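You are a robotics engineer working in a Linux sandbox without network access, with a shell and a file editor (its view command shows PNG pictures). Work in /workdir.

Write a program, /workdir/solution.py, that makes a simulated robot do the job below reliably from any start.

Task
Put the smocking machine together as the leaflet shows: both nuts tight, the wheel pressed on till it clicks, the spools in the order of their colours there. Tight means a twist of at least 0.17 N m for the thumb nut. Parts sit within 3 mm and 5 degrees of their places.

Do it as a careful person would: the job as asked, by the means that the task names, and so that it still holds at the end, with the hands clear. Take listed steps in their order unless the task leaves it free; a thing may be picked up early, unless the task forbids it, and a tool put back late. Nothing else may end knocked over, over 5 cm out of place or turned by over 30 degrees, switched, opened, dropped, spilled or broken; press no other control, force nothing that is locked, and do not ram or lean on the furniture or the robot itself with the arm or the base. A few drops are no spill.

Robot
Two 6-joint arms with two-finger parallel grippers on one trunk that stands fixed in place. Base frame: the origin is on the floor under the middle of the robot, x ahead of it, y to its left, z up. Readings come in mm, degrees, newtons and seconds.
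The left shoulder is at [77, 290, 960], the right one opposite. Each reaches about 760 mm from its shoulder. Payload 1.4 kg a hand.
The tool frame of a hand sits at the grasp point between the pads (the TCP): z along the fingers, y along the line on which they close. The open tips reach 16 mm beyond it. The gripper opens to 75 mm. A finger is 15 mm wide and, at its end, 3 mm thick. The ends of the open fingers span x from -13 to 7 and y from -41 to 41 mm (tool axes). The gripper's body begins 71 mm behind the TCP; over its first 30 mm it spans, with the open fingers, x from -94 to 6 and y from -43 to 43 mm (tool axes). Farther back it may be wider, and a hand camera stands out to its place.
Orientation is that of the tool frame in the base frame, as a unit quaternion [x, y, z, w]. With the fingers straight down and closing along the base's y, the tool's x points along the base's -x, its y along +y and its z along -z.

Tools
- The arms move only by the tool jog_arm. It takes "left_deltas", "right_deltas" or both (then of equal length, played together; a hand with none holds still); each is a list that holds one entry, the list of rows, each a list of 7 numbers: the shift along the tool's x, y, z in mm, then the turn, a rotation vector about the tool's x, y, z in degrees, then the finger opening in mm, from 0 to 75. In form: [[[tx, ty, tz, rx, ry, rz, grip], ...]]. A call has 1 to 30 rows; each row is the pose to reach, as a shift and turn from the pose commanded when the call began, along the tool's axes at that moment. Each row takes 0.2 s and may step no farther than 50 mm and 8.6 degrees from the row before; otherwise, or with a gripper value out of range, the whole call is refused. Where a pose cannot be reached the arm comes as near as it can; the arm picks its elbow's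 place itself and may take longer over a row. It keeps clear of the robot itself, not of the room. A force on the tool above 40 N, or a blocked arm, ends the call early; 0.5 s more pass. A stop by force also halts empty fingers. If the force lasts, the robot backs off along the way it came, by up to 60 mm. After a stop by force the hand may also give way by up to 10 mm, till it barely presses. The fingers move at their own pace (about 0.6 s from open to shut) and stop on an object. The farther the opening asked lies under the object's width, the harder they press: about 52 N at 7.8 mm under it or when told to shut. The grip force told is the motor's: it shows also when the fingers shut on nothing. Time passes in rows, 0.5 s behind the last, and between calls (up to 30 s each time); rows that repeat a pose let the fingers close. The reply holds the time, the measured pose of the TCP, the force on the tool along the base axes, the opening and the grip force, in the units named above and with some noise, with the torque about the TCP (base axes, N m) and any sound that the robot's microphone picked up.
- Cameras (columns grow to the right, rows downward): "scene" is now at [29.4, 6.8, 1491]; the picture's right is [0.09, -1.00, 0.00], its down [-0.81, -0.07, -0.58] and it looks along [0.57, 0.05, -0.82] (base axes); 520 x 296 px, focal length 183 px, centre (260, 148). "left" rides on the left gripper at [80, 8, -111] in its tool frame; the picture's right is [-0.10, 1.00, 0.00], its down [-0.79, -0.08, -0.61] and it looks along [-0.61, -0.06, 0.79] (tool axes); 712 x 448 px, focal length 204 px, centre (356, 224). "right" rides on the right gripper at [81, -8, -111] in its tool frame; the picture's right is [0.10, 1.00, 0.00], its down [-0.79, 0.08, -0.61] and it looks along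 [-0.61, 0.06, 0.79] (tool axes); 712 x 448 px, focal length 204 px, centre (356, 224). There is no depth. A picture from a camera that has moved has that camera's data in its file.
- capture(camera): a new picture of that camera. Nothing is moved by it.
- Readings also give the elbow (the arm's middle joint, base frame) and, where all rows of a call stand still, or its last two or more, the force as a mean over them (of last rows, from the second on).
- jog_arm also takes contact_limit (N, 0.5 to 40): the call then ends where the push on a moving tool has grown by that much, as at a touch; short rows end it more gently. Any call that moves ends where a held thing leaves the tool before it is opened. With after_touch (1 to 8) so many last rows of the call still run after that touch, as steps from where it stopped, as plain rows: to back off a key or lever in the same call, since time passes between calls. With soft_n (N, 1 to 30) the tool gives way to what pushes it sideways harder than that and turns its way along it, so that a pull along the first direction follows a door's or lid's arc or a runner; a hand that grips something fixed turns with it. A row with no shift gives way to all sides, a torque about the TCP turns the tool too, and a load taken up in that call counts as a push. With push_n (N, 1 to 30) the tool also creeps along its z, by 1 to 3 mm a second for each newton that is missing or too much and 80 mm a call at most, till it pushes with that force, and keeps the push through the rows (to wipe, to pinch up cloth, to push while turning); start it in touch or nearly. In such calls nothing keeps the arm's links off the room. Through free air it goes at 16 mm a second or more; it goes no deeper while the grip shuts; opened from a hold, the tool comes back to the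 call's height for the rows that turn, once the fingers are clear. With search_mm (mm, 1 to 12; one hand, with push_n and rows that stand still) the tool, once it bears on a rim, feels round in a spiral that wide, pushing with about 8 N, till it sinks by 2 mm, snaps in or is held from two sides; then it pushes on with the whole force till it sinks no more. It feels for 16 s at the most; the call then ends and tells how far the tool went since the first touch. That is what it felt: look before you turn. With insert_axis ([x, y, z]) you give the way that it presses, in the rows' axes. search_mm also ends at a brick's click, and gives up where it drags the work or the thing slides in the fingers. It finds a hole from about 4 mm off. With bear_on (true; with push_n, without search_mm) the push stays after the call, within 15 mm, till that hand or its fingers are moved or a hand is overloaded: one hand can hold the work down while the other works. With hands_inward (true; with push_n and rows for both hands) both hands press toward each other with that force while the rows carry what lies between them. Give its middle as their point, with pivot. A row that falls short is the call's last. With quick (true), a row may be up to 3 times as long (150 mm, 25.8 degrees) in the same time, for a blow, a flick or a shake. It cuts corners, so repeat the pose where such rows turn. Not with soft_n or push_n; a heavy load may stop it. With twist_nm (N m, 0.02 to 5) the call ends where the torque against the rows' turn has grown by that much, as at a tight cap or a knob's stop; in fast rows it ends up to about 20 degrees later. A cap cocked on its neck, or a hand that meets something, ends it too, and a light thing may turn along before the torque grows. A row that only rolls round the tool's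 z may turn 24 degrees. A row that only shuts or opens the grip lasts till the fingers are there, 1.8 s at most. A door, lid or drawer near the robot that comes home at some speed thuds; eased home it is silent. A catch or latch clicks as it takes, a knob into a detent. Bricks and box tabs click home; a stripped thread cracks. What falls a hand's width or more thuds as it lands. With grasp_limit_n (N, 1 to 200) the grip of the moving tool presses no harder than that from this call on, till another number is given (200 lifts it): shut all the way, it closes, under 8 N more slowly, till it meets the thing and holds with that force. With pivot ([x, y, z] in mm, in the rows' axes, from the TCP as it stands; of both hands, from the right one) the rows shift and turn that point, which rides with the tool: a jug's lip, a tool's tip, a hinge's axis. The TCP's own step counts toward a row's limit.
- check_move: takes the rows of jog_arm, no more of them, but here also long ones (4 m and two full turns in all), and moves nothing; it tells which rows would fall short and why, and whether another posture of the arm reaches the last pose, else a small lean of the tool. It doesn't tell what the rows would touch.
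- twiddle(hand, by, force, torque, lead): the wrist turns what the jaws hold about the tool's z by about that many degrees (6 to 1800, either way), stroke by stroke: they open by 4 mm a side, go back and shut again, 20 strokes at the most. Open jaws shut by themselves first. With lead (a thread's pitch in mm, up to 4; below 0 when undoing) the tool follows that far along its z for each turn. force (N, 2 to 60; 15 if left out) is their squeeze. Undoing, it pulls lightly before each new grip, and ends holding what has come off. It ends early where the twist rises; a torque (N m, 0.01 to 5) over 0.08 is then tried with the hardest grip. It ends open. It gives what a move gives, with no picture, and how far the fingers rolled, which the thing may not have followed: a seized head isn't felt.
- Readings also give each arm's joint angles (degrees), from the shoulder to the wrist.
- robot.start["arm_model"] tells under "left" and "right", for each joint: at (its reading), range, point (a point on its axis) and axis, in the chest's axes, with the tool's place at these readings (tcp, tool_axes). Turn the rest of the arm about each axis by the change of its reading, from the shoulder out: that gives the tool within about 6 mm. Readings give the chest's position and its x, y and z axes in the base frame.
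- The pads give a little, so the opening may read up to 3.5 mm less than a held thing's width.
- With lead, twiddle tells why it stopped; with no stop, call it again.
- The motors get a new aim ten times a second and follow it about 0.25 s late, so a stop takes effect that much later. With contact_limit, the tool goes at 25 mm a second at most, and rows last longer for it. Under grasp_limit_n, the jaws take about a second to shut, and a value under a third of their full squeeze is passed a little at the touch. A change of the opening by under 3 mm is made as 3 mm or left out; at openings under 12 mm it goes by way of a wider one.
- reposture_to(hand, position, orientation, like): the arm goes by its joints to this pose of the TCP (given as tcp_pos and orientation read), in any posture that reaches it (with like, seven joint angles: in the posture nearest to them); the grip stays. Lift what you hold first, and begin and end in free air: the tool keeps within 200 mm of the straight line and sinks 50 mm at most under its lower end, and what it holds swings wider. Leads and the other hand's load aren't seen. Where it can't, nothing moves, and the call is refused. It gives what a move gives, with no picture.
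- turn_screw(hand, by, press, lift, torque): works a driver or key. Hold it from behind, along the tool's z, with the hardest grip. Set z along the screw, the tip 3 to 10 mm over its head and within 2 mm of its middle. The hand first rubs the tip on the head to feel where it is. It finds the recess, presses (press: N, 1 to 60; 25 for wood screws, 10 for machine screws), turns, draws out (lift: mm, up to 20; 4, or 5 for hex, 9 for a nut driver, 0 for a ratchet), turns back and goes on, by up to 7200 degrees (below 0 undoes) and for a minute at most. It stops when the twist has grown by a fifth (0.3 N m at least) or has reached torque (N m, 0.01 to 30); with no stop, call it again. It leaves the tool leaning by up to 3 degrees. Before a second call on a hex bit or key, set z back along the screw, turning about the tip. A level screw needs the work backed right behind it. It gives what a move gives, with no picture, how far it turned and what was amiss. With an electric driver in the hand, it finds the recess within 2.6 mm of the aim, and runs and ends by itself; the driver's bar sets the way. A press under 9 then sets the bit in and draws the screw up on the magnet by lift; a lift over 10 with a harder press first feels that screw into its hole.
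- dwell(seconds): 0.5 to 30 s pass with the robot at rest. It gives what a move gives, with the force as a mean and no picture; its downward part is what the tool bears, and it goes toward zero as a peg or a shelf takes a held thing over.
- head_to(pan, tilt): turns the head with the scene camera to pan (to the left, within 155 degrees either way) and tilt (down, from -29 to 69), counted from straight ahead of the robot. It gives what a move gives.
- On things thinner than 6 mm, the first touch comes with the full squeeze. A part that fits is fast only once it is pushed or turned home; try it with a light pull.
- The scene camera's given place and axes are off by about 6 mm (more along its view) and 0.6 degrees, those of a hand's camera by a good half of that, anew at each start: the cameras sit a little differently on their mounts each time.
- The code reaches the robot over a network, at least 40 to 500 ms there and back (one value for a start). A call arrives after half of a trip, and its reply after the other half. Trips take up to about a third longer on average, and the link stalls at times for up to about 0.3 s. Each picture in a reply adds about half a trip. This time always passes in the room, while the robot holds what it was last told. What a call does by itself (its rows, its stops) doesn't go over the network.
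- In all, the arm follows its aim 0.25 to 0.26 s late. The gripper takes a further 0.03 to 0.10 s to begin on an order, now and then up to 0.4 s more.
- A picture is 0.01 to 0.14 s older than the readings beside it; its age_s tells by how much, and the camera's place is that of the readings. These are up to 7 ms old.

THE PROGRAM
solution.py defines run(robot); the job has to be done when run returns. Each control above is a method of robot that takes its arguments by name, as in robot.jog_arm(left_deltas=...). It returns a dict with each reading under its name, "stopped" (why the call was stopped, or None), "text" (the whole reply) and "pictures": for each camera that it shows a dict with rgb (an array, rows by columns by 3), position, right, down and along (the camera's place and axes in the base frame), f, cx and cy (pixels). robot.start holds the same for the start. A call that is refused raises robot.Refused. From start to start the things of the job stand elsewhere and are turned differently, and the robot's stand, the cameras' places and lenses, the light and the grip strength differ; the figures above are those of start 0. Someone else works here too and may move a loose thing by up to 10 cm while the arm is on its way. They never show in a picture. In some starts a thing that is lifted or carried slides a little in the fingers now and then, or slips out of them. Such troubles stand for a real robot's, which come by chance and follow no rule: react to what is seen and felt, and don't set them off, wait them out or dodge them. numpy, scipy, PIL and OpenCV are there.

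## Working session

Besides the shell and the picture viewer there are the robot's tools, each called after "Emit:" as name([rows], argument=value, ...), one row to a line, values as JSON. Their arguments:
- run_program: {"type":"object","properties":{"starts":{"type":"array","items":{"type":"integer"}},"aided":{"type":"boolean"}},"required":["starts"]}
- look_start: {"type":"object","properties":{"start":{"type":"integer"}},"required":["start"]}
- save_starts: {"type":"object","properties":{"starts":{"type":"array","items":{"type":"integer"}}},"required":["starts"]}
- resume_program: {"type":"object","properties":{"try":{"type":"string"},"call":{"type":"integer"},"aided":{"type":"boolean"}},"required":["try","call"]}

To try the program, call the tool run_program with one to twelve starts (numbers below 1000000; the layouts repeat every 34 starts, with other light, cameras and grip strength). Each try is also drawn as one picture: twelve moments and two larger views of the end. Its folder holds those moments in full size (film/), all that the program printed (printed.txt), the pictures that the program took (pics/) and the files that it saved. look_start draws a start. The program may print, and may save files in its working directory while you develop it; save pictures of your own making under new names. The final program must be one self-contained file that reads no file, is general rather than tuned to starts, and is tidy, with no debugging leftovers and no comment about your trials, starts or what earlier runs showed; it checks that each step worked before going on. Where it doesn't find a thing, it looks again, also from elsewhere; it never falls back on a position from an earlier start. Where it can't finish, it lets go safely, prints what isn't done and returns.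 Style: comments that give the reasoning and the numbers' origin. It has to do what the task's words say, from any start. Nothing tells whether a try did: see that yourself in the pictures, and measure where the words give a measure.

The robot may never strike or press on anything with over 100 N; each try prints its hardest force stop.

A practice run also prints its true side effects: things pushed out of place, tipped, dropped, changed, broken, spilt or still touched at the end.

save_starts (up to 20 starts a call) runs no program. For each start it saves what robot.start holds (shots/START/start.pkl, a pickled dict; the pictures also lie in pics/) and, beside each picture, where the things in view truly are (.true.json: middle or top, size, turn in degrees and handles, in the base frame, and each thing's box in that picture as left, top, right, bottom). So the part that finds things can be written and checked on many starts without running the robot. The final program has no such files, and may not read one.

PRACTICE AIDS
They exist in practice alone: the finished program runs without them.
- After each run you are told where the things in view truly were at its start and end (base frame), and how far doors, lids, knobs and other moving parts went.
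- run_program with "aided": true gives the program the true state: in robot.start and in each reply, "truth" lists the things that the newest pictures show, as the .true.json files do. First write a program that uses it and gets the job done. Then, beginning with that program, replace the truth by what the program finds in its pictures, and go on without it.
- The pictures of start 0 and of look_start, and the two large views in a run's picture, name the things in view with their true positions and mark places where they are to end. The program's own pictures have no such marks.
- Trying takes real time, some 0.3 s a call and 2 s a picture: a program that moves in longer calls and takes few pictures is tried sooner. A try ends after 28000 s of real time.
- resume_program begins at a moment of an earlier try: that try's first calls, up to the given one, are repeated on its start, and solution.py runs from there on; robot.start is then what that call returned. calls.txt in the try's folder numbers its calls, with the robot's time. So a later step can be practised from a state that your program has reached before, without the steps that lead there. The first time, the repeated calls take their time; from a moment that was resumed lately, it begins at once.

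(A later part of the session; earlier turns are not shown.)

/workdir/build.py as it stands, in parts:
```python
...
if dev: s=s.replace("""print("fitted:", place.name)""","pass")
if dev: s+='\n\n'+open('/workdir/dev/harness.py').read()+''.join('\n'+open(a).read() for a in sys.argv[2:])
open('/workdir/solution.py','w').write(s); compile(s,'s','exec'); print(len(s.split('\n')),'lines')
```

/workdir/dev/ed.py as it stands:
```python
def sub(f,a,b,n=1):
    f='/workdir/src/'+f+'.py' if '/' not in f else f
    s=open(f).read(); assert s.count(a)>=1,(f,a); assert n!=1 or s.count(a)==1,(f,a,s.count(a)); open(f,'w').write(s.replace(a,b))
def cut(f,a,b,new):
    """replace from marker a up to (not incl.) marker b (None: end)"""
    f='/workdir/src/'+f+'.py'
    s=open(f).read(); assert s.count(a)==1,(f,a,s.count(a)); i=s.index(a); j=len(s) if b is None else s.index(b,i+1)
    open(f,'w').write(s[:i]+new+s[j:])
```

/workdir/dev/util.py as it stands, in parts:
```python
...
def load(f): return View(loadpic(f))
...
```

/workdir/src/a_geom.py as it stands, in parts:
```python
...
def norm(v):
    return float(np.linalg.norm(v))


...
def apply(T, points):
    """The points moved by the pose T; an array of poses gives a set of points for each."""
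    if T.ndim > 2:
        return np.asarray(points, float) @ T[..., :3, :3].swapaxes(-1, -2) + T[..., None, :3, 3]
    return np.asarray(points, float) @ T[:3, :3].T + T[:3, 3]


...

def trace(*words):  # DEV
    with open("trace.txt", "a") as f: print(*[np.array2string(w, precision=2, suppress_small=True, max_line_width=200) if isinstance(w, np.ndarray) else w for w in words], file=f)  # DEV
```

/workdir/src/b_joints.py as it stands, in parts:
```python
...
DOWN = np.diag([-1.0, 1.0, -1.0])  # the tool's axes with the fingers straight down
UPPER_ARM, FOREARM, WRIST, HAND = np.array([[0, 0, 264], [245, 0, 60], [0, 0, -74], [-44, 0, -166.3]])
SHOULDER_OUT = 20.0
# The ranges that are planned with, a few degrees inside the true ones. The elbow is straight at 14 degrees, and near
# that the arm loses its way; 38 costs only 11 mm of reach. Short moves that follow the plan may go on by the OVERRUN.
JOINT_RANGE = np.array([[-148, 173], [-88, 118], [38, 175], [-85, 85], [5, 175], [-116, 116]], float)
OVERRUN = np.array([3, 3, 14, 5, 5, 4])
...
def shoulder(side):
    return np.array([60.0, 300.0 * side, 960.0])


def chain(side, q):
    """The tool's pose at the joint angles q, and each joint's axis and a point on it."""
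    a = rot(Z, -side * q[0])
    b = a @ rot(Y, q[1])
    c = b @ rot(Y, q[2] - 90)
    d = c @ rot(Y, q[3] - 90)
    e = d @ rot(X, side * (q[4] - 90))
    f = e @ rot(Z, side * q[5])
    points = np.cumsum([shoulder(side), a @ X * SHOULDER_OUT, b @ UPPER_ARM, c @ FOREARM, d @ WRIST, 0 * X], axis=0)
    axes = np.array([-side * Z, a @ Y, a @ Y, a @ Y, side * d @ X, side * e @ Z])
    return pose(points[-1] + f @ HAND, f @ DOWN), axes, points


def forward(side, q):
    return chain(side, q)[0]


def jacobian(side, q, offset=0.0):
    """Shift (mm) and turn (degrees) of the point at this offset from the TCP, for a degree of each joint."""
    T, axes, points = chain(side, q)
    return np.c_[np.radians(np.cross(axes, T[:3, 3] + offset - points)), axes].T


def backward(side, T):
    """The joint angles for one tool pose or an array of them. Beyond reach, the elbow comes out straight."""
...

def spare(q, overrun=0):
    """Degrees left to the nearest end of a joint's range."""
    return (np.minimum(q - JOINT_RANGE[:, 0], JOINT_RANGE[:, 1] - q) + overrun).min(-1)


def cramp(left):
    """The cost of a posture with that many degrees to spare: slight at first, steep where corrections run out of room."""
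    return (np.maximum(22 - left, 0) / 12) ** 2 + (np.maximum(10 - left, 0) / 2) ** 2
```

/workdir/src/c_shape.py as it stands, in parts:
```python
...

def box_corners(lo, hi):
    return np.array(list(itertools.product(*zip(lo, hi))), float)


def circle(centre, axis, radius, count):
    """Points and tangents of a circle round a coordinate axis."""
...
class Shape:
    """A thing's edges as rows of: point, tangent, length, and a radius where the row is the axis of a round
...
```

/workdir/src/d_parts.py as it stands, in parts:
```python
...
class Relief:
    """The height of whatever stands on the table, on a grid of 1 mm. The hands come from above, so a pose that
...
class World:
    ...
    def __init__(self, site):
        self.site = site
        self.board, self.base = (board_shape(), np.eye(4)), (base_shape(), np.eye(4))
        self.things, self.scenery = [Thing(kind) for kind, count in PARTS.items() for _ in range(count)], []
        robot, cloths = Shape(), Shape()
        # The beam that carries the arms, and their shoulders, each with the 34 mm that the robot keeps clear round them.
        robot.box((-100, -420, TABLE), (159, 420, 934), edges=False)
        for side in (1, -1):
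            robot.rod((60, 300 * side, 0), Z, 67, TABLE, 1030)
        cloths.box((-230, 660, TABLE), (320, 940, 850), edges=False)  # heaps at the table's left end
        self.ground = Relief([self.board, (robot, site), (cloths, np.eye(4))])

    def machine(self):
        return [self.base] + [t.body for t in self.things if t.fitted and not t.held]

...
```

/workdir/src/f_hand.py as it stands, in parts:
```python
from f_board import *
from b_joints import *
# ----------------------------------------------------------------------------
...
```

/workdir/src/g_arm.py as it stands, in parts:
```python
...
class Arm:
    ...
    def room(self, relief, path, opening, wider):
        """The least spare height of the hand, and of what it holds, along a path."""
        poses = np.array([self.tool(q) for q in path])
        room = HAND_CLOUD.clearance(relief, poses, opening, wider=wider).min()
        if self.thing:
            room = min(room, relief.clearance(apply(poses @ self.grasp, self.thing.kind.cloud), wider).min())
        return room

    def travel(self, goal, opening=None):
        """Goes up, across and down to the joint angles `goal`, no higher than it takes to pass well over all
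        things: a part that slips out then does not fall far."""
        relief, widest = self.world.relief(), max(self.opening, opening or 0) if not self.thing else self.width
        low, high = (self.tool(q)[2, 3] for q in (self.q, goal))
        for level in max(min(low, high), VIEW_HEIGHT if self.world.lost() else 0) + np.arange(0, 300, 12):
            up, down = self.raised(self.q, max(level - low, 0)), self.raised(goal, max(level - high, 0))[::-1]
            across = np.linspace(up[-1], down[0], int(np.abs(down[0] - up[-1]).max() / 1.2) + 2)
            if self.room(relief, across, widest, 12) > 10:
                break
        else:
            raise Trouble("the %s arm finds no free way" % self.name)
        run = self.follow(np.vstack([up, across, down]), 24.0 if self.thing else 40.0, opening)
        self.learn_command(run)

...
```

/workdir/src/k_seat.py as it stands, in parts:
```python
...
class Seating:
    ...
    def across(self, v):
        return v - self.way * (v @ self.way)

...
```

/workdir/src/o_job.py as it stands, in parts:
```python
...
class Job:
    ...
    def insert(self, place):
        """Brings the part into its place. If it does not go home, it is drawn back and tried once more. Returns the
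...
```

```bash
cd /workdir && export OMP_NUM_THREADS=1 && cp -r src old/src6 && cat > /tmp/e.py <<'E'
import sys; sys.path.insert(0,'/workdir/dev')
from ed import *
sub('c_shape','''def box_corners(lo, hi):
    return np.array(list(itertools.product(*zip(lo, hi))), float)


''','')
sub('a_geom','''def trace(*words)''','''def box_corners(lo, hi):
    return np.array(list(itertools.product(*zip(lo, hi))), float)


def trace(*words)''')
cut('b_joints','def chain(side, q):','def forward(side, q):','''def spin(k, degrees):
    """Rotations about the k-th coordinate axis, for one angle or an array of them."""
    R, i, j = np.zeros((*np.shape(degrees), 3, 3)), (k + 1) % 3, (k + 2) % 3
    cos, sin = np.cos(np.radians(degrees)), np.sin(np.radians(degrees))
    R[..., k, k], R[..., i, i], R[..., j, j], R[..., j, i], R[..., i, j] = 1, cos, cos, sin, -sin
    return R


def chain(side, q):
    """The tool's pose at the joint angles q (one set or many), and each joint's axis and a point on it."""
    a = spin(2, -side * q[..., 0])
    b = a @ spin(1, q[..., 1])
    c = b @ spin(1, q[..., 2] - 90)
    d = c @ spin(1, q[..., 3] - 90)
    e = d @ spin(0, side * (q[..., 4] - 90))
    f = e @ spin(2, side * q[..., 5])
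    none = a @ np.zeros(3)
    points = shoulder(side) + np.cumsum([none, a @ X * SHOULDER_OUT, b @ UPPER_ARM, c @ FOREARM, d @ WRIST, none], axis=0)
    T = np.zeros((*q.shape[:-1], 4, 4))
    T[..., :3, :3], T[..., :3, 3], T[..., 3, 3] = f @ DOWN, points[-1] + f @ HAND, 1
    return T, np.array([-side * a @ Z, a @ Y, a @ Y, a @ Y, side * d @ X, side * e @ Z]), points


''')
cut('b_joints','def spare(q, overrun=0):','def cramp(left):','''def body_room(q):
    """By how many mm the hand stays outside the 40 mm that the robot keeps clear round the beam that carries its arms,
    and round its shoulders (as measured with check_move). The arms mirror each other."""
    x, y, z = np.moveaxis(apply(forward(1, q), HAND_BULK), -1, 0)
    beam = np.linalg.norm(np.maximum([x - 134, np.abs(y) - 417, z - 852], 0), axis=0)
    return np.minimum(beam, np.hypot(x - 60, y - 300) - 36).min(-1) - 40


def spare(q, overrun=0):
    """Degrees left to the nearest end of a joint's range; near the robot's body, 2 mm count as one."""
    joints = (np.minimum(q - JOINT_RANGE[:, 0], JOINT_RANGE[:, 1] - q) + overrun).min(-1)
    return np.minimum(joints, 3 + body_room(q) / 2 + np.min(overrun))


''')
sub('b_joints','''SHOULDER_OUT = 20.0
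''','''SHOULDER_OUT = 20.0
# The hand's outermost points in the tool frame: the gripper's rail, the fingers' tip and back, the wrist, the camera.
HAND_BULK = np.vstack([box_corners((-85, -54, -70), (0, 54, -48)), (7, 0, 16), (-35, 0, -14), (-64, 0, -140), (92, 0, -130)])
''')
cut('d_parts','        robot, cloths = Shape(), Shape()','    def machine(self):','''        cloths = Shape()
        cloths.box((-230, 660, TABLE), (320, 940, 850), edges=False)  # heaps at the table's left end
        self.ground = Relief([self.board, (cloths, np.eye(4))])

''')
sub('g_arm','''            if self.room(relief, across, widest, 12) > 10:
''','''            if self.room(relief, across, widest, 12) > 10 and body_room(across).min() > min(*body_room(across[[0, -1]]), 15) - 3:
''')
E
python /tmp/e.py && cd dev && cat > /tmp/t.py <<'E'
import sys,pickle,time; sys.path.insert(0,'/workdir/src')
from o_job import *
D=[d for d in pickle.load(open('/tmp/D.pkl','rb')) if d[2]=='stop']
r=np.array([body_room(backward(s,T)) for s,T,_ in D]); print(np.percentile(r,[0,2,10,50,90,98,100]).round(1))
q=backward(1,D[0][1]); t=time.time()
for _ in range(1000): forward(1,q)
print(time.time()-t, np.abs(forward(1,q)-D[0][1]).max(), np.abs(forward(-1,backward(-1,D[-1][1]))-D[-1][1]).max())
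print(jacobian(-1,q).round(2))
E
python /tmp/t.py; (cd /workdir/old/src6; python -c "
from b_joints import *
import pickle
D=[d for d in pickle.load(open('/tmp/D.pkl','rb')) if d[2]=='stop']
print(jacobian(-1,backward(1,D[0][1])).round(2))"); (timeout 500 python p1.py 1 10 5 26 29 > /tmp/pa.txt 2>&1 &  timeout 500 python p1.py 1 17 16 31 18 > /tmp/pb.txt 2>&1; wait; cat /tmp/pa.txt /tmp/pb.txt)
```

```text
[-25.8 -21.5 -10.1  -0.9   5.1  11.2  15.1]
0.0715646743774414 1.7053025658242404e-13 2.842170943040401e-14
[[-1.63 -3.04 -6.63 -3.44  1.66 -0.59]
 [ 3.68 -2.11 -4.61 -2.39 -2.38 -0.49]
 [ 0.   -3.6  -2.15 -0.07  0.76 -0.  ]
 [ 0.   -0.57 -0.57 -0.57 -0.82  0.  ]
 [ 0.    0.82  0.82  0.82 -0.57  0.  ]
 [ 1.    0.    0.    0.   -0.   -1.  ]]
[[-1.63 -3.04 -6.63 -3.44  1.66 -0.59]
 [ 3.68 -2.11 -4.61 -2.39 -2.38 -0.49]
 [ 0.   -3.6  -2.15 -0.07  0.76 -0.  ]
 [ 0.   -0.57 -0.57 -0.57 -0.82  0.  ]
 [ 0.    0.82  0.82  0.82 -0.57  0.  ]
 [ 1.    0.    0.    0.   -0.   -1.  ]]
10 4l 0l 0r 6l 16ll 0r 1r 16rl 0r<r t15 140 c2>(r0) 1l<l t20 140 c3>(r0) 3r<b1.3 [ 0.12 -0.7  -0.71]>(r1) 0l 0l 0l 0l 0l top(r0) views 10/10 4/4 14/14 61s
5 1l 0l 0r 3l 2l 0r 2l 4l 0r<r t15 140 c2>(r0) 1l<l t15 140 c2>(r0) 3r<b1.4 [ 0.12 -0.7  -0.71]>(r2) 0l 0l 0l 0l 0l top(r0) views 10/10 4/4 14/14 37s
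26 1l 0l 0r 17lr 2l 0r 6l 28ll 0r<r t15 140 c2>(r0) 0l<l t15 140 c2>(r0) 3r<b1.4 [ 0.12 -0.7  -0.71]>(r2) 0l 0l 0l 0l 0l top(r0) views 10/10 4/4 14/14 72s
29 3l 0l 0r 5r 2l 0r 7l 1l 0r<r t15 140 c2>(r0) 0l<l t20 140 c3>(r0) 3r<b1.1 [ 0.12 -0.7  -0.71]>(r0) 0l 0l 0l 1l 0l top(r0) views 10/10 4/4 14/14 35s
17 0l 0l 1r 2l 2l 1r 1l 1l 0r<r t15 140 c3>(r0) 3l<l t15 140 c2>(r0) 3r<b1.5 [ 0.12 -0.7  -0.71]>(r2) 0l 0l 0l 0l 0l top(r0) views 10/10 4/4 14/14 38s
16 1l 0l 0r 7l 2l 0r 3r 3l 0r<r t15 140 c2>(r0) 1r<l t15 140 c3>(r0) 3r<b1.4 [ 0.12 -0.7  -0.71]>(r2) 0l 0l 0l 0l 0l top(r0) views 10/10 4/4 14/14 35s
31 3l 0l 0r 11lr 2l 0r 2r 1l 0r<r t15 140 c2>(r0) 3r<l t20 140 c3>(r0) 3r<b1.1 [ 0.12 -0.7  -0.71]>(r2) 0l 0l 0l 0l 10l top(r0) views 10/10 4/4 14/14 50s
18 5r 1l 0r 11lr 17lr 0r 1r 1r 0r<r t15 140 c2>(r0) 17rr<r t35 125 c4>(r0) 3r<b1.1 [ 0.12 -0.7  -0.71]>(r0) 0r 0l 1l 1l 3l top(r0) views 10/10 4/4 14/14 87s
```

```bash
cd /workdir/dev && export OMP_NUM_THREADS=1 && (nohup python p1.py 2 20 22 23 24 25 27 28 30 32 33 10 17 > /tmp/pc.txt 2>&1 &) ; cd .. && cat src/e_view.py
```

```text
from d_parts import *
# ----------------------------------------------------------------------------
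# Pictures, and fitting shapes to their edges
# ----------------------------------------------------------------------------

DIRECTIONS = 12  # bins of edge direction in the maps for coarse searches


def sample(image, uv):
    uv = uv.astype(np.float32)
    return cv2.remap(image, uv[..., 0], uv[..., 1], cv2.INTER_LINEAR, borderMode=cv2.BORDER_REPLICATE)


class View:
    """A picture, its camera's pose (axes: right, down, along) and the (shape, pose) pairs that ride with it."""

    def __init__(self, picture):
        self.rgb = np.asarray(picture["rgb"], np.uint8)
        axes = np.array([picture["right"], picture["down"], picture["along"]], float).T
        self.told = pose(picture["position"], Rotation.from_matrix(axes).as_matrix())
        self.T = self.told.copy()
        self.f = float(picture["f"])
        self.centre = np.array([picture["cx"], picture["cy"]]) - 0.5  # pixel indices count from a pixel's middle
        self.size = np.array(self.rgb.shape[1::-1])
        self.riders = []
        # Brightness and two colour differences, the latter weighted up since shading hardly changes them.
        # A lens blurs light, not grey values, so edges are located with the camera's gamma undone. The
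        # logarithm makes contrasts count alike in light and shade; the 25 keeps the grain of black areas down.
        rgb = self.rgb.astype(np.float32)
        mix = np.float32([[0.3, 1.2, 0.5], [0.5, -1.2, 0.5], [0.2, 0, -1.0]])
        self.light = cv2.GaussianBlur(110 * (rgb / 110) ** 1.8, (0, 0), 0.6) @ mix
        self.tone = np.log(cv2.GaussianBlur(rgb, (0, 0), 0.6) + 25) @ mix
        self.maps = {}

    def project(self, points, T=None):
        """Pixels and depths of points in the base frame, for the camera at T."""
        local = apply(inv(self.T if T is None else T), points)
        return self.centre + self.f * local[..., :2] / np.maximum(local[..., 2:], 1e-3), local[..., 2]

    def rays(self, uv):
        uv = (np.asarray(uv, float) - self.centre) / self.f
        return unit(np.concatenate([uv, np.ones_like(uv[..., :1])], -1) @ self.T[:3, :3].T)

    def on_level(self, uv, z):
        ray = self.rays(uv)
        return self.T[:3, 3] + ray * (z - self.T[2, 3]) / np.minimum(ray[..., 2:], -1e-3)

    def inside(self, uv, border=3):
        return ((uv >= border) & (uv <= self.size - 1 - border)).all(-1)

    def hidden(self, points, things):
        """Which points are behind the things, or behind what rides with the camera."""
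        hidden = np.zeros(len(points), bool)
        for shape, T in list(things) + [(s, self.T @ T) for s, T in self.riders]:
            rest = np.flatnonzero(~hidden)
            back = inv(T)
            hidden[rest] = shape.hides(apply(back, points[rest]), apply(back, self.T[:3, 3]))
        return hidden

    def edges(self, things, others=()):
        """The visible edge points of things (base frame), their tangents, and their lengths in pixels."""
        parts = []
        for shape, T in things:
            point, tangent, length = shape.edges(apply(inv(T), self.T[:3, 3]))
            parts.append(np.c_[apply(T, point), tangent @ T[:3, :3].T, length])
        rows = np.vstack(parts)
        uv, depth = self.project(rows[:, :3])
        pixels = np.linalg.norm(self.project(rows[:, :3] + rows[:, 3:6] * rows[:, 6:])[0] - uv, axis=1)
        # About one point for every 1.5 pixels of edge is all that the picture can tell apart.
        keep = (depth > 20) & self.inside(uv) & (np.diff(np.floor(np.cumsum(pixels.clip(0, 1.5)) / 1.5), prepend=0) > 0)
        rows, pixels = rows[keep], pixels[keep].clip(1.5, 4)
        keep = ~self.hidden(rows[:, :3], list(things) + list(others))
        return rows[keep, :3], rows[keep, 3:6], pixels[keep]

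    def normals(self, points, tangents):
        uv = self.project(points)[0]
        along = unit(self.project(points + tangents * 0.1)[0] - uv)
        return uv, np.stack([-along[..., 1], along[..., 0]], -1)

    def peaks(self, uv, normal, reach):
        """The picture's steps along each normal: offsets to a fraction of a pixel, and strengths from 0 to 1."""
        offsets = np.arange(-reach - 1, reach + 1.01, 0.5)
        line = uv[:, None] + normal[:, None] * offsets[:, None]
        along = normal[:, None, ::-1] * [1, -1]
        profile = sum(sample(self.light, line + along * k) for k in (-1, 0, 1)) / 3
        step = np.linalg.norm(profile[:, 2:] - profile[:, :-2], axis=2)
        left, mid, right = step[:, :-2], step[:, 1:-1], step[:, 2:]
        top = (mid > left) & (mid >= right)
        offset = offsets[2:-2] + 0.25 * top * (right - left) / np.maximum(2 * mid - left - right, 1e-6)
        contrast = mid / (profile[:, 2:-2, 0] + 10)
        return offset, top * contrast ** 2 / (contrast ** 2 + 0.09 ** 2)

    def edge_maps(self, blur):
        """For each direction, how near a pixel is to an edge that runs so, less what chance gives there."""
        if blur not in self.maps:
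            gx, gy = (cv2.Sobel(self.tone, cv2.CV_32F, *d, scale=1 / 8) for d in ((1, 0), (0, 1)))
            xx, xy, yy = (gx * gx).sum(2), (gx * gy).sum(2), (gy * gy).sum(2)
            across = 0.5 * np.arctan2(2 * xy, xx - yy)
            power = xx + yy
            strength = power / (power + 0.03 ** 2 + 1.5 * cv2.GaussianBlur(power, (0, 0), 2))
            maps = []
            for k in range(DIRECTIONS):
                m = strength * np.maximum(np.cos(2 * (across - k * np.pi / DIRECTIONS)), 0) ** 3
                m = cv2.GaussianBlur(m.astype(np.float32), (0, 0), blur) * np.sqrt(1 + blur ** 2)
                maps.append(m - 0.7 * cv2.GaussianBlur(m, (0, 0), 3 * blur + 2))
            self.maps[blur] = np.array(maps, np.float32)
        return self.maps[blur]

    def match(self, points, tangents, weights, blur):
        """Coarse scores of many sets of edge points (last two axes: point, xyz) at once."""
        uv, normal = self.normals(points, tangents)
        k = np.round(np.arctan2(normal[..., 1], normal[..., 0]) * DIRECTIONS / np.pi).astype(int) % DIRECTIONS
        at = np.round(uv).clip(0, self.size - 1).astype(int)
        return (self.edge_maps(blur)[k, at[..., 1], at[..., 0]] * self.inside(uv)) @ weights


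def edge_equations(view, points, tangents, weights, origin, spread):
    """Normal equations for a small move (mm, and degrees about origin) that lays the points on the picture's
    edges, looked for within about `spread` pixels; and the length of edge that is found already."""
    if len(points) == 0:
        return np.zeros((6, 6)), np.zeros(6), 0.0
    uv, normal = view.normals(points, tangents)
    offset, strength = view.peaks(uv, normal, np.ceil(2.5 * spread))
    fit = strength * np.exp(-0.5 * (offset / spread) ** 2)
    best = fit.argmax(1)[:, None]
    miss, fit = np.take_along_axis(offset, best, 1)[:, 0], np.take_along_axis(fit, best, 1)[:, 0]
    depth = view.project(points)[1][:, None]
    slope = np.c_[view.f * normal, -(normal * (uv - view.centre)).sum(1)] / depth @ view.T[:3, :3].T
    J = np.c_[slope, np.radians(np.cross(points - origin, slope))]
    # Errors along an edge go together over some 8 pixels, and are about half the spread.
    w = fit * weights / 8 / (0.5 * spread) ** 2
    return J.T @ (J * w[:, None]), J.T @ (w * miss), float(fit @ weights)


def belief(shift, turn, R=None):
    """The information matrix of a pose known to these deviations (mm, degrees) along the axes R."""
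    axes = np.kron(np.eye(2), np.eye(3) if R is None else R[:3, :3])
    return axes @ np.diag(np.r_[np.ones(3) * shift, np.ones(3) * turn] ** -2.0) @ axes.T


class Fit:
    """A fitted pose, its information matrix, and how many of the pixels of edge in view were found."""

    def __init__(self, T, information, found, visible):
        self.T, self.information, self.found, self.visible = T, information, found, visible
        self.share = found / max(visible, 1.0)


def fit_thing(views, shape, start, prior, information, others=(), spreads=(3, 2, 1.4, 1, 0.8)):
    """The pose of shape that agrees best with the views and with the prior pose."""
    T = start
    for spread in spreads:
        seen = [(v, *v.edges([(shape, T)], others)) for v in views]
        back = inv(T)
        for _ in range(3):
            move = T @ back
            H, g, found = information.copy(), information @ gap(prior, T), 0.0
            for view, points, tangents, weights in seen:
                h, b, f = edge_equations(view, apply(move, points), tangents @ move[:3, :3].T, weights, T[:3, 3], spread)
                H, g, found = H + h, g + b, found + f
            T = nudge(T, np.linalg.solve(H, g))
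    return Fit(T, H, found, sum(s[3].sum() for s in seen))


def best_fit(fits):
    """The best of several fits of one thing. The first is the likeliest, so another must beat it by a tenth."""
    worth = np.array([fit.found - fit.visible / 3 for fit in fits])
    worth[0] += 0.1 * abs(worth[0])
    return fits[worth.argmax()]


def fit_camera(sights, start, prior, information, others=(), spreads=(4, 2.5, 1.5, 1, 0.8)):
    """The camera pose that agrees best with the prior pose and with sights: (view, things in it) from one place."""
    T = start
    for spread in spreads:
        for view, _ in sights:
            view.T = T
        seen = [(view, *view.edges(things, others)) for view, things in sights]
        for _ in range(3):
            H, g, found = information.copy(), information @ gap(prior, T), 0.0
            for view, points, tangents, weights in seen:
                view.T = T
                h, b, f = edge_equations(view, points, tangents, weights, T[:3, 3], spread)
                H, g, found = H + h, g - b, found + f
            T = nudge(T, np.linalg.solve(H, g))
    return Fit(T, H, found, sum(s[3].sum() for s in seen))


def distinct(scores, places, apart, count):
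    """Indices of the best scores whose places are at least `apart` from each other."""
    scores, chosen = np.array(scores, float), []
    while len(chosen) < count and np.isfinite(scores.max()):
        chosen.append(int(scores.argmax()))
        scores[np.linalg.norm(places - places[chosen[-1]], axis=1) < apart] = -np.inf
    return chosen


def locate_camera(view, things, prior, information, others=()):
    """Like fit_camera, for a prior of any width: turning the camera makes up for most of any error of its pose,
    so turns are tried first, out to three deviations."""
    view.T = prior
    points, tangents, weights = view.edges(things, others)
    if len(points) == 0:
        return Fit(prior, information, 0.0, 0.0)
    eye = prior[:3, 3]
    variance = np.diag(np.linalg.inv(information))
    doubt = np.sqrt(variance[3:].max() + variance[:3].max() * np.degrees(1 / np.median(np.linalg.norm(points - eye, axis=1))) ** 2)
    if doubt < 0.6:
        return fit_camera([(view, things)], prior, prior, information, others, (3, 2, 1.4, 1, 0.8))
    steps = np.arange(-12, 13.0)
    turns = np.array([w for w in itertools.product(steps, repeat=3) if norm(w) <= min(3 * doubt, 12)])
    some = slice(None, None, len(points) // 300 + 1)
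    batches = np.array_split(Rotation.from_rotvec(turns, degrees=True).as_matrix(), len(turns) // 200 + 1)
    scores = np.concatenate([view.match((points[some] - eye) @ R + eye, tangents[some] @ R, weights[some], 3) for R in batches])
    fits = [fit_camera([(view, things)], nudge(prior, np.r_[0, 0, 0, turns[k]]), prior, information, others, (7, 5, 3, 2, 1.4, 1, 0.8))
            for k in distinct(scores, turns, 2.5, 4)]
    return max(fits, key=lambda fit: fit.found)
```

```bash
cd /workdir && cat src/e_find.py; cat dev/notes.py dev/truthlib.py dev/n1.py
```

```text
from e_view import *
# ----------------------------------------------------------------------------
# Finding parts: patches that stand out from the surface under them, then the kind and pose that explain their edges
# ----------------------------------------------------------------------------

TABLE_TOP = np.array([[-228.0, -590.0], [300.0, 650.0]])  # where parts are looked for: the free part of the table


def paint(labels, view, corners, value):
    """Fills the outline of a convex body into a picture of labels."""
    local = apply(inv(view.T), corners)
    front, behind = local[local[:, 2] >= 5], local[local[:, 2] < 5]
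    if len(front):  # what lies behind the camera is cut off
        cuts = [a + (b - a) * (a[2] - 5) / (a[2] - b[2]) for a in front for b in behind]
        local = np.vstack([front] + cuts)
        uv = view.centre + view.f * local[:, :2] / local[:, 2:]
        cv2.fillConvexPoly(labels, cv2.convexHull(np.round(uv).astype(np.int32)), value)


def surfaces(view, world):
    """For each pixel the number of the bare surface that it should show (1 table, 2 mat, ...), else 0."""
    labels = np.zeros(view.size[::-1], np.uint8)
    paint(labels, view, box_corners((*TABLE_TOP[0] + 2, TABLE), (*TABLE_TOP[1], TABLE)), 1)
    floors = world.floors()
    for number, (solid, T) in enumerate(floors, 2):
        lo, hi = solid.corners.min(0), solid.corners.max(0)
        inset = 5.5 if number == 2 else 1.0  # the mat has a wooden rim
        paint(labels, view, apply(T, solid.corners), 0)
        paint(labels, view, apply(T, box_corners((*lo[:2] + inset, hi[2]), (*hi[:2] - inset, hi[2]))), number)
    for shape, T in world.bodies() + [(s, view.T @ T) for s, T in view.riders]:
        for solid in shape.solids:
            if not any(solid is floor for floor, _ in floors):
                paint(labels, view, apply(T, solid.corners), 0)
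    kernel = np.ones((5, 5), np.uint8)
    return np.where(cv2.erode(labels, kernel) == cv2.dilate(labels, kernel), labels, 0)


def oddness(view, world):
    """For each pixel whether it differs from the surface round it: from -1 (no) to 1 (yes), 0 where there is no telling."""
    labels = surfaces(view, world)
    tone, odd = view.tone * np.float32([1, 2, 2]), np.zeros(labels.shape, np.float32)
    for number in np.unique(labels[labels > 0]):
        mine = labels == number
        usual = np.median(tone[mine], axis=0)
        for limit in (0.3, 0.15):  # wood grain and soft shadows stay under 0.15
            weight = (mine * (0.01 + (np.linalg.norm(tone - usual, axis=2) < limit))).astype(np.float32)
            usual = cv2.blur(tone * weight[..., None], (61, 61)) / (cv2.blur(weight, (61, 61))[..., None] + 1e-6)
        odd[mine] = np.clip((np.linalg.norm(tone - usual, axis=2)[mine] - 0.18) / 0.1, -1, 1)
    return odd


def sharpness(view, points):
    """Pixels per mm at these points; 0 outside the picture."""
    uv, depth = view.project(points)
    return view.inside(uv, 6) * (depth > 20) * view.f / np.linalg.norm(points - view.T[:3, 3], axis=-1)


def patches(views, world):
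    """Places where the views agree that something lies that is not known, the plainest first."""
    x, y = np.meshgrid(*[np.arange(lo, hi, 2.0) for lo, hi in TABLE_TOP.T], indexing="ij")
    grid = np.stack([x, y, x], -1)
    grid[..., 2] = world.level(grid) + 4
    bare = world.relief().height(grid, 0) < grid[..., 2]
    total, weights = 0, 0
    for view in views:
        view.odd = oddness(view, world)
        uv = view.project(grid)[0]
        weight = bare * sharpness(view, grid).clip(0, 1.5) ** 3
        total = total + weight * sample(np.maximum(view.odd, 0), uv)
        weights = weights + weight * sample(np.abs(view.odd), uv)
    mean = cv2.GaussianBlur(total, (0, 0), 2.5) / (cv2.GaussianBlur(weights, (0, 0), 2.5) + 0.05)
    mean *= cv2.GaussianBlur(np.float32(bare), (0, 0), 2.5)
    patches.map = mean  # DEV
    peaks = (mean == cv2.dilate(mean, np.ones((5, 5)))) & (mean > 0.4)
    _, _, stats, middles = cv2.connectedComponentsWithStats(np.uint8(mean > 0.5))
    for column, row in middles[1:][stats[1:, cv2.CC_STAT_AREA] > 150]:  # a long part's peak may be far from its middle
        peaks[int(row), int(column)] = True
    return grid[peaks][distinct(mean[peaks], grid[peaks], 11, 30)] if peaks.any() else []


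def best_views(views, point, others, count):
    """The views that show the surroundings of a point largest and least hidden."""
    near = point + box_corners((-9, -9, 0), (9, 9, 10))
    worth = np.array([(sharpness(v, near).clip(0, 1.3) * ~v.hidden(near, others)).mean() for v in views])
    return [views[k] for k in np.argsort(-worth)[:count] if worth[k] > max(0.3, 0.4 * worth.max())]


def close_up(view, spot, radius):
    """What lies round a spot, redrawn at one pixel a mm as if the camera looked straight at it."""
    eye = view.T[:3, 3]
    R = swing(view.T[:3, 2], spot - eye) @ view.T[:3, :3]
    u, v = np.meshgrid(*[np.arange(-radius, radius) + 0.5] * 2)
    uv = view.project(spot + u[..., None] * R[:, 0] + v[..., None] * R[:, 1])[0]
    rgb = cv2.GaussianBlur(view.rgb, (0, 0), 0.35 * view.f / view.project(spot)[1])
    near = View(dict(rgb=sample(rgb, uv), position=eye, right=R[:, 0], down=R[:, 1], along=R[:, 2], f=norm(spot - eye), cx=radius, cy=radius))
    near.riders = [(shape, inv(near.T) @ view.T @ T) for shape, T in view.riders]
    near.odd = sample(view.odd, uv) * view.inside(uv)
    return near


def postures(kind, spot, world):
    """The ways in which a part may lie at a spot, as (pose, leaning). Next to a step it may lean on that, tipped
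    over one of its own edges."""
    ways = circle(0 * Z, Z, 1.0, 24)[0]
    levels = world.level(spot + ways * 24)
    uphill, found = unit((levels - levels.mean()) @ ways), []
    for rest in kind.rests:
        period = 0 if kind.round and abs(rest[2, 2]) > 0.9 else 180 if len(kind.flips) > 1 else 360
        reach = np.linalg.norm((kind.corners @ rest.T)[:, :2], axis=1).max()
        for yaw in np.linspace(0, period, int(np.radians(period) * reach / 4.5) + 1, endpoint=False):
            R = rot(Z, yaw)
            found += [(kind.resting(R @ rest, *spot[:2], level), False) for level in np.unique(levels)]
            for side, lean in itertools.product((R @ X, -R @ X, R @ Y, -R @ Y) if period else [uphill], (14, 30, 44)):
                if side @ uphill > 0.3:
                    found.append((kind.resting(rot(np.cross(side, Z), lean) @ R @ rest, *spot[:2], levels.min()), True))
    return found


def silhouette(view, shape, T):
    mask = np.zeros(view.size[::-1], np.uint8)
    for solid in shape.solids:
        paint(mask, view, apply(T, solid.corners), 1)
    return mask


def best_shift(views, kind, T, reach=16):
    """The score of the level shift of the pose T that agrees best with close-ups, and the shifted pose."""
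    shifts = np.zeros(((reach + 1) ** 2, 3))
    shifts[:, :2], score = np.mgrid[-reach:reach + 1:2, -reach:reach + 1:2].reshape(2, -1).T, 0
    for view in views:
        points, tangents, weights = view.edges([(kind.shape, T)])
        uv, normal = view.normals(points, tangents)
        k = np.round(np.arctan2(normal[:, 1], normal[:, 0]) * DIRECTIONS / np.pi).astype(int) % DIRECTIONS
        moves = view.project(T[:3, 3] + shifts)[0] - view.project(T[:3, 3])[0]
        at = np.round(uv + moves[:, None]).clip(0, view.size - 1).astype(int)
        score = score + (view.edge_maps(1.4)[k, at[..., 1], at[..., 0]] - 0.07) @ weights
        covered = cv2.matchTemplate(np.pad(view.odd, reach), np.float32(silhouette(view, kind.shape, T)), cv2.TM_CCORR)
        score = score + 0.02 * sample(covered, moves[None] + reach)[0]
    return score.max(), shifted(T, shifts[score.argmax()])


def resting_belief(leaning, doubt):
    """What is known of a part's pose before it is looked at: lying flat fixes its height and tilt."""
    return belief((doubt, doubt, 1.5 if leaning else 0.15), (6, 6, 2 * doubt) if leaning else (0.4, 0.4, 2 * doubt))


class Offer:
    """One explanation of a patch. Its score counts the pixels of edge that are found, less a third for each that
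    should be, and a twentieth for each pixel of its area that stands out."""

    def __init__(self, views, kind, T, leaning, others):
        fit = fit_thing(views, kind.shape, T, T, resting_belief(leaning, 4), others, (3, 2, 1.3, 0.9))
        masks = [silhouette(view, kind.shape, fit.T) > 0 for view in views]
        covered = sum(view.odd[mask].sum() for view, mask in zip(views, masks))
        self.kind, self.T, self.leaning, self.share = kind, fit.T, leaning, fit.share
        self.odd = covered / max(sum(mask.sum() for mask in masks), 1)
        self.score = (fit.found - fit.visible / 3 + covered / 20) / len(views) * (0.9 if leaning else 1)

    def rests(self, world, relief):
        """Whether a part can lie so: it touches what is under it, and is not inside anything but a thin peg."""
        cloud = apply(self.T, self.kind.cloud)
        above = cloud[:, 2] - relief.height(cloud, 0)
        if self.leaning:
            return (above < -2).mean() < 0.04 and (cloud[:, 2] - relief.height(cloud, 2))[cloud[:, 2] > cloud[:, 2].min() + 4].min() < 3
        return (above < -2).mean() < 0.08 and np.abs(world.level(self.T[:3, 3] + box_corners((-3, -3, 0), (3, 3, 0))) - cloud[:, 2].min()).min() < 1.5


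def explain(views, world, spot, kinds):
    """What may lie at a spot, the best offer first."""
    others, relief = world.bodies(), world.relief()
    radius = int(max(np.linalg.norm(kind.corners, axis=1).max() for kind in kinds)) + 26
    views = [close_up(view, spot, radius) for view in best_views(views, spot, others, 4)]
    if not views:
        return []
    others = [(shape, T) for shape, T in others if any(norm(apply(T, s.middle) - spot) < s.radius + 120 for s in shape.solids)]
    guesses = [(*best_shift(views[:3], kind, T), kind, leaning) for kind in kinds for T, leaning in postures(kind, spot, world)]
    guesses.sort(key=lambda guess: -guess[0])
    offers = [Offer(views, kind, T, leaning, others) for kind, leaning in itertools.product(kinds, (False, True))
              for score, T, *_ in [g for g in guesses if g[2] is kind and g[3] == leaning][:5] if score > max(0, 0.55 * guesses[0][0])]
    return sorted((offer for offer in offers if offer.rests(world, relief)), key=lambda offer: -offer.score)


def shade(view, points):
    """The logarithm of the red, green and blue at these points; the 8 keeps the grain of dark areas down."""
    return np.log(sample(view.rgb, view.project(points)[0][None])[0] + 8.0)


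def thread_colour(views, world, spool):
    """The colour of a spool's thread. It is taken against the grey mat, since each camera has its own cast."""
    round_it = circle(0 * Z, Z, 1.0, 36)[0]
    normals = np.tile(round_it, (5, 1)) @ spool.T[:3, :3].T
    points = apply(spool.T, np.vstack([round_it * 11.2 + Z * z for z in (-8, -4, 0, 4, 8)]))
    colours = []
    for view in views:
        facing = (normals * unit(view.T[:3, 3] - points)).sum(1) * sharpness(view, points) > 0.25
        seen = points[facing & ~view.hidden(points, world.bodies())]
        mat = view.rgb[surfaces(view, world) == 2] if len(seen) else []
        if len(mat) > 1000:
            colours.append(shade(view, seen) - np.log(np.median(mat, axis=0) + 8))
    return np.median(np.vstack(colours), axis=0) if colours else None


def check_loose(views, world):
    """Marks the loose parts as lost that the views should show well and don't. Returns them."""
    gone = []
    for thing in world.loose():
        others = world.bodies(but=thing)
        near = [view for view in best_views(views, thing.T[:3, 3], others, 3) if sharpness(view, thing.T[:3, 3]) > 0.6]
        if near:
            fit = fit_thing(near, thing.kind.shape, thing.T, thing.T, resting_belief(thing.leaning, 1.5), others, (2, 1.3, 0.9))
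            if fit.visible > 70 and fit.share < 0.5: trace("  weak", thing.kind.name, thing.T[:3, 3], "%.2f %d" % (fit.share, fit.visible))  # DEV
            if fit.visible > 70 and fit.share < 0.3:
                gone.append(thing)
    for thing in gone:
        thing.lost = True
    return gone


def check_holders(views, world):
    """Looks for lost parts in the board's rack, cradle and stand."""
    for kind, T in HOLDERS:
        thing = next((t for t in world.lost() if t.kind is kind), None)
        if thing and all(norm(t.T[:3, 3] - T[:3, 3]) > 15 for t in world.loose()):
            others = world.bodies()
            starts = [T @ pose(Z * slid) for slid in ((0, -6, 6, -12, 12) if kind in ROLLERS else (0,))]
            near = best_views(views, T[:3, 3], others, 4)
            fit = best_fit([fit_thing(near, kind.shape, start, start, belief((1, 1.5, 0.3), 0.5), others) for start in starts])
            trace("holder", kind.name, "%.2f %d" % (fit.share, fit.found), gap(fit.T, T))  # DEV
            if fit.share > 0.5 and fit.found > 100:
                thing.T, thing.lost, thing.leaning = fit.T, False, False


def place_lost(views, world):
    """Gives the lost parts their places, as far as the views show them. A part that is found hides its own patch
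    and edges from the search for the next."""
    def accept(offer):
        mine = [t for t in world.lost() if t.kind is offer.kind]
        if mine and offer.rests(world, world.relief()):
            thing, others = min(mine, key=lambda t: 0 if t.T is None else norm(t.T[:3, 3] - offer.T[:3, 3])), world.bodies()
            thing.T = fit_thing(best_views(views, offer.T[:3, 3], others, 4), thing.kind.shape, offer.T, offer.T,
                                resting_belief(offer.leaning, 1.5), others, (1.5, 1, 0.8)).T
            thing.lost, thing.leaning = False, offer.leaning
            found.append(thing)
            trace("found", thing.kind.name, thing.T[:3, 3], thing.T[2, :3], offer.leaning, "%d %.2f %.2f" % (offer.score, offer.share, offer.odd))  # DEV

    def taken(spot):
        return any(np.linalg.norm((apply(t.T, t.kind.cloud) - spot)[:, :2], axis=1).min() < 5 for t in found)

    check_holders(views, world)
    found = []
    for least_score in (70, 45):  # a part's outline scores 55 or more, shadows and the board's corners under 45
        doubtful = []
        for spot in patches(views, world) if world.lost() else []:
            kinds = [kind for kind in PARTS if any(t.kind is kind for t in world.lost())]
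            for offer in explain(views, world, spot, kinds)[:1] if kinds and not taken(spot) else []:
                if offer.score > 70 and offer.share > 0.6 and offer.odd > 0.5:
                    accept(offer)
                elif offer.score > least_score and offer.share > 0.5 and offer.odd > -0.1:
                    doubtful.append(offer)
        for offer in sorted(doubtful, key=lambda offer: -offer.score):
            accept(offer)
    for thing in found:
        if thing.kind is SPOOL:
            thing.colour = thread_colour(views, world, thing)
import sys,pickle,glob,re,os,json
sys.path.insert(0,'/workdir/src'); sys.path.insert(0,'/workdir/dev')
os.chdir('/tmp')
from o_job import *
from pic import pics
from PIL import Image
NAMES={'cheek':'slotted cheek','spool':'gathering spool'}
class Run:
    def __init__(s,run):
        s.d=glob.glob('/workdir/runs/'+run)[0]; s.log,s.notes=pickle.load(open(s.d+'/log.pkl','rb')); s.by={n:(nm,k,r) for n,nm,k,r in s.log}
        calls,files=pics(run); s.files=dict(zip(calls[::-1],files[::-1]))
    def view(s,n,note=None):
        nm,k,r=s.by[n]; p=dict(r['pictures'][k['camera']]); p['rgb']=np.array(Image.open(s.files[n]).convert('RGB')); v=View(p)
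        if note: v.T=note['T']; v.riders=[(hand_screen(note['width']),inv(note['mount']))]
        return v
    def truth(s,note,name=None):
        name=name or note['kind']; L=[t for t in s.by[note['n']][2].get('truth') or [] if t['name']==NAMES.get(name,name)]
        p=(note['T']@inv(note['mount'])@note['gripped'])[:3,3]
        return min((np.array(t['centre'])-note['B'] for t in L),key=lambda c:norm(c-p)) if L else None
import sys; sys.path[:0]=['/workdir/src','/workdir/dev']
import json,pickle
from o_job import *
def TH(k,T):
    t=Thing(k); t.T=T; t.lost=False; return t
np.set_printoptions(precision=2,suppress=True,linewidth=190)
KINDS={'slotted cheek':CHEEK,'bearing block':BLOCK,'top strap':STRAP,'drive roller':DRIVE_ROLLER,'top roller':TOP_ROLLER,'gathering spool':SPOOL,'thumb nut':NUT,'hand wheel':WHEEL}
def truth(s):
    T={}
    for c in ('scene','left','right'):
        for t in json.load(open(f'/workdir/shots/{s%34}/pics/000_{c}.true.json'))['things']: T[(t['name'],tuple(t['centre']))]=t
    return list(T.values())
def board_of(tr):
    c=[t for t in tr if t['name']=='top roller'][0]['centre']; return pose((c[0]-70,c[1]+250,0))
def thing_of(t,B):
    k=KINDS[t['name']]; p=apply(inv(B),t['centre']); yaw=t['yaw']+90; tilt=t['tilt']
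    if k is CHEEK: return TH(k,pose((p[0],p[1],751)))
    if k is DRIVE_ROLLER: return TH(k,pose((p[0],-250,766.8),LYING))
    if k is TOP_ROLLER: return TH(k,pose((p[0],p[1],766.8),LYING))
    if k is WHEEL: return TH(k,pose((-123.5,-320,772.7),LYING))
    R=rot(Z,yaw)@rot(X,tilt)
    return TH(k,pose(p,R))
def things_of(tr,B): return [thing_of(t,B) for t in tr if t['name'] in KINDS]
from notes import *
board=(board_shape(),np.eye(4)); base=(base_shape(),np.eye(4))
for run in sys.argv[1:]:
    R=Run(run); B=R.notes[0]['B']
    for l in open(R.d+'/trace.txt'):
        if not l.startswith('sight thumb nut'): continue
        n=int(re.search(r'#(\d+)',l)[1]); nm,k,r=R.by[n]; v=R.view(n)
        note=min((x for x in R.notes if x['arm']==k['camera']),key=lambda x:abs(x['n']-n))
        v.riders=[(hand_screen(r[k['camera']+'_gripper_width'] if k['camera']+'_gripper_width' in r else R.by[n-1][2][k['camera']+'_gripper_width']),inv(note['mount']))]
        vn=R.view(note['n']); prior=v.told@inv(vn.told)@note['T'] if 0 else shifted(v.told,-B)
        f=locate_camera(v,[board,base],prior,belief(15,4)); v.T=f.T
        ts=[t for t in r.get('truth') or [] if t['name']=='thumb nut']
        if not ts or f.share<0.55: continue
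        t=min(ts,key=lambda t:norm(np.array(t['centre'])-B-v.T[:3,3])); c=np.array(t['centre'])-B
        if 20<t['tilt']<160 or c[2]>770: continue
        out=[]
        for Rm in (np.eye(3),rot(X,180)):
            T=pose((*c[:2],MAT+6.7),Rm); g=fit_thing([v],NUT.shape,T,T,resting_belief(False,3),[board],(5,3.5,2.5,1.5,1,0.8)); out.append(g)
        print(run[-3:],n,'tilt',t['tilt'],'cam %.2f'%f.share,' '.join('%.2f %d w%.0f |'%(g.share,g.found,g.found-g.visible/3) for g in out),'look %.0f'%angle_between(v.T[:3,3]-c,Z))
```

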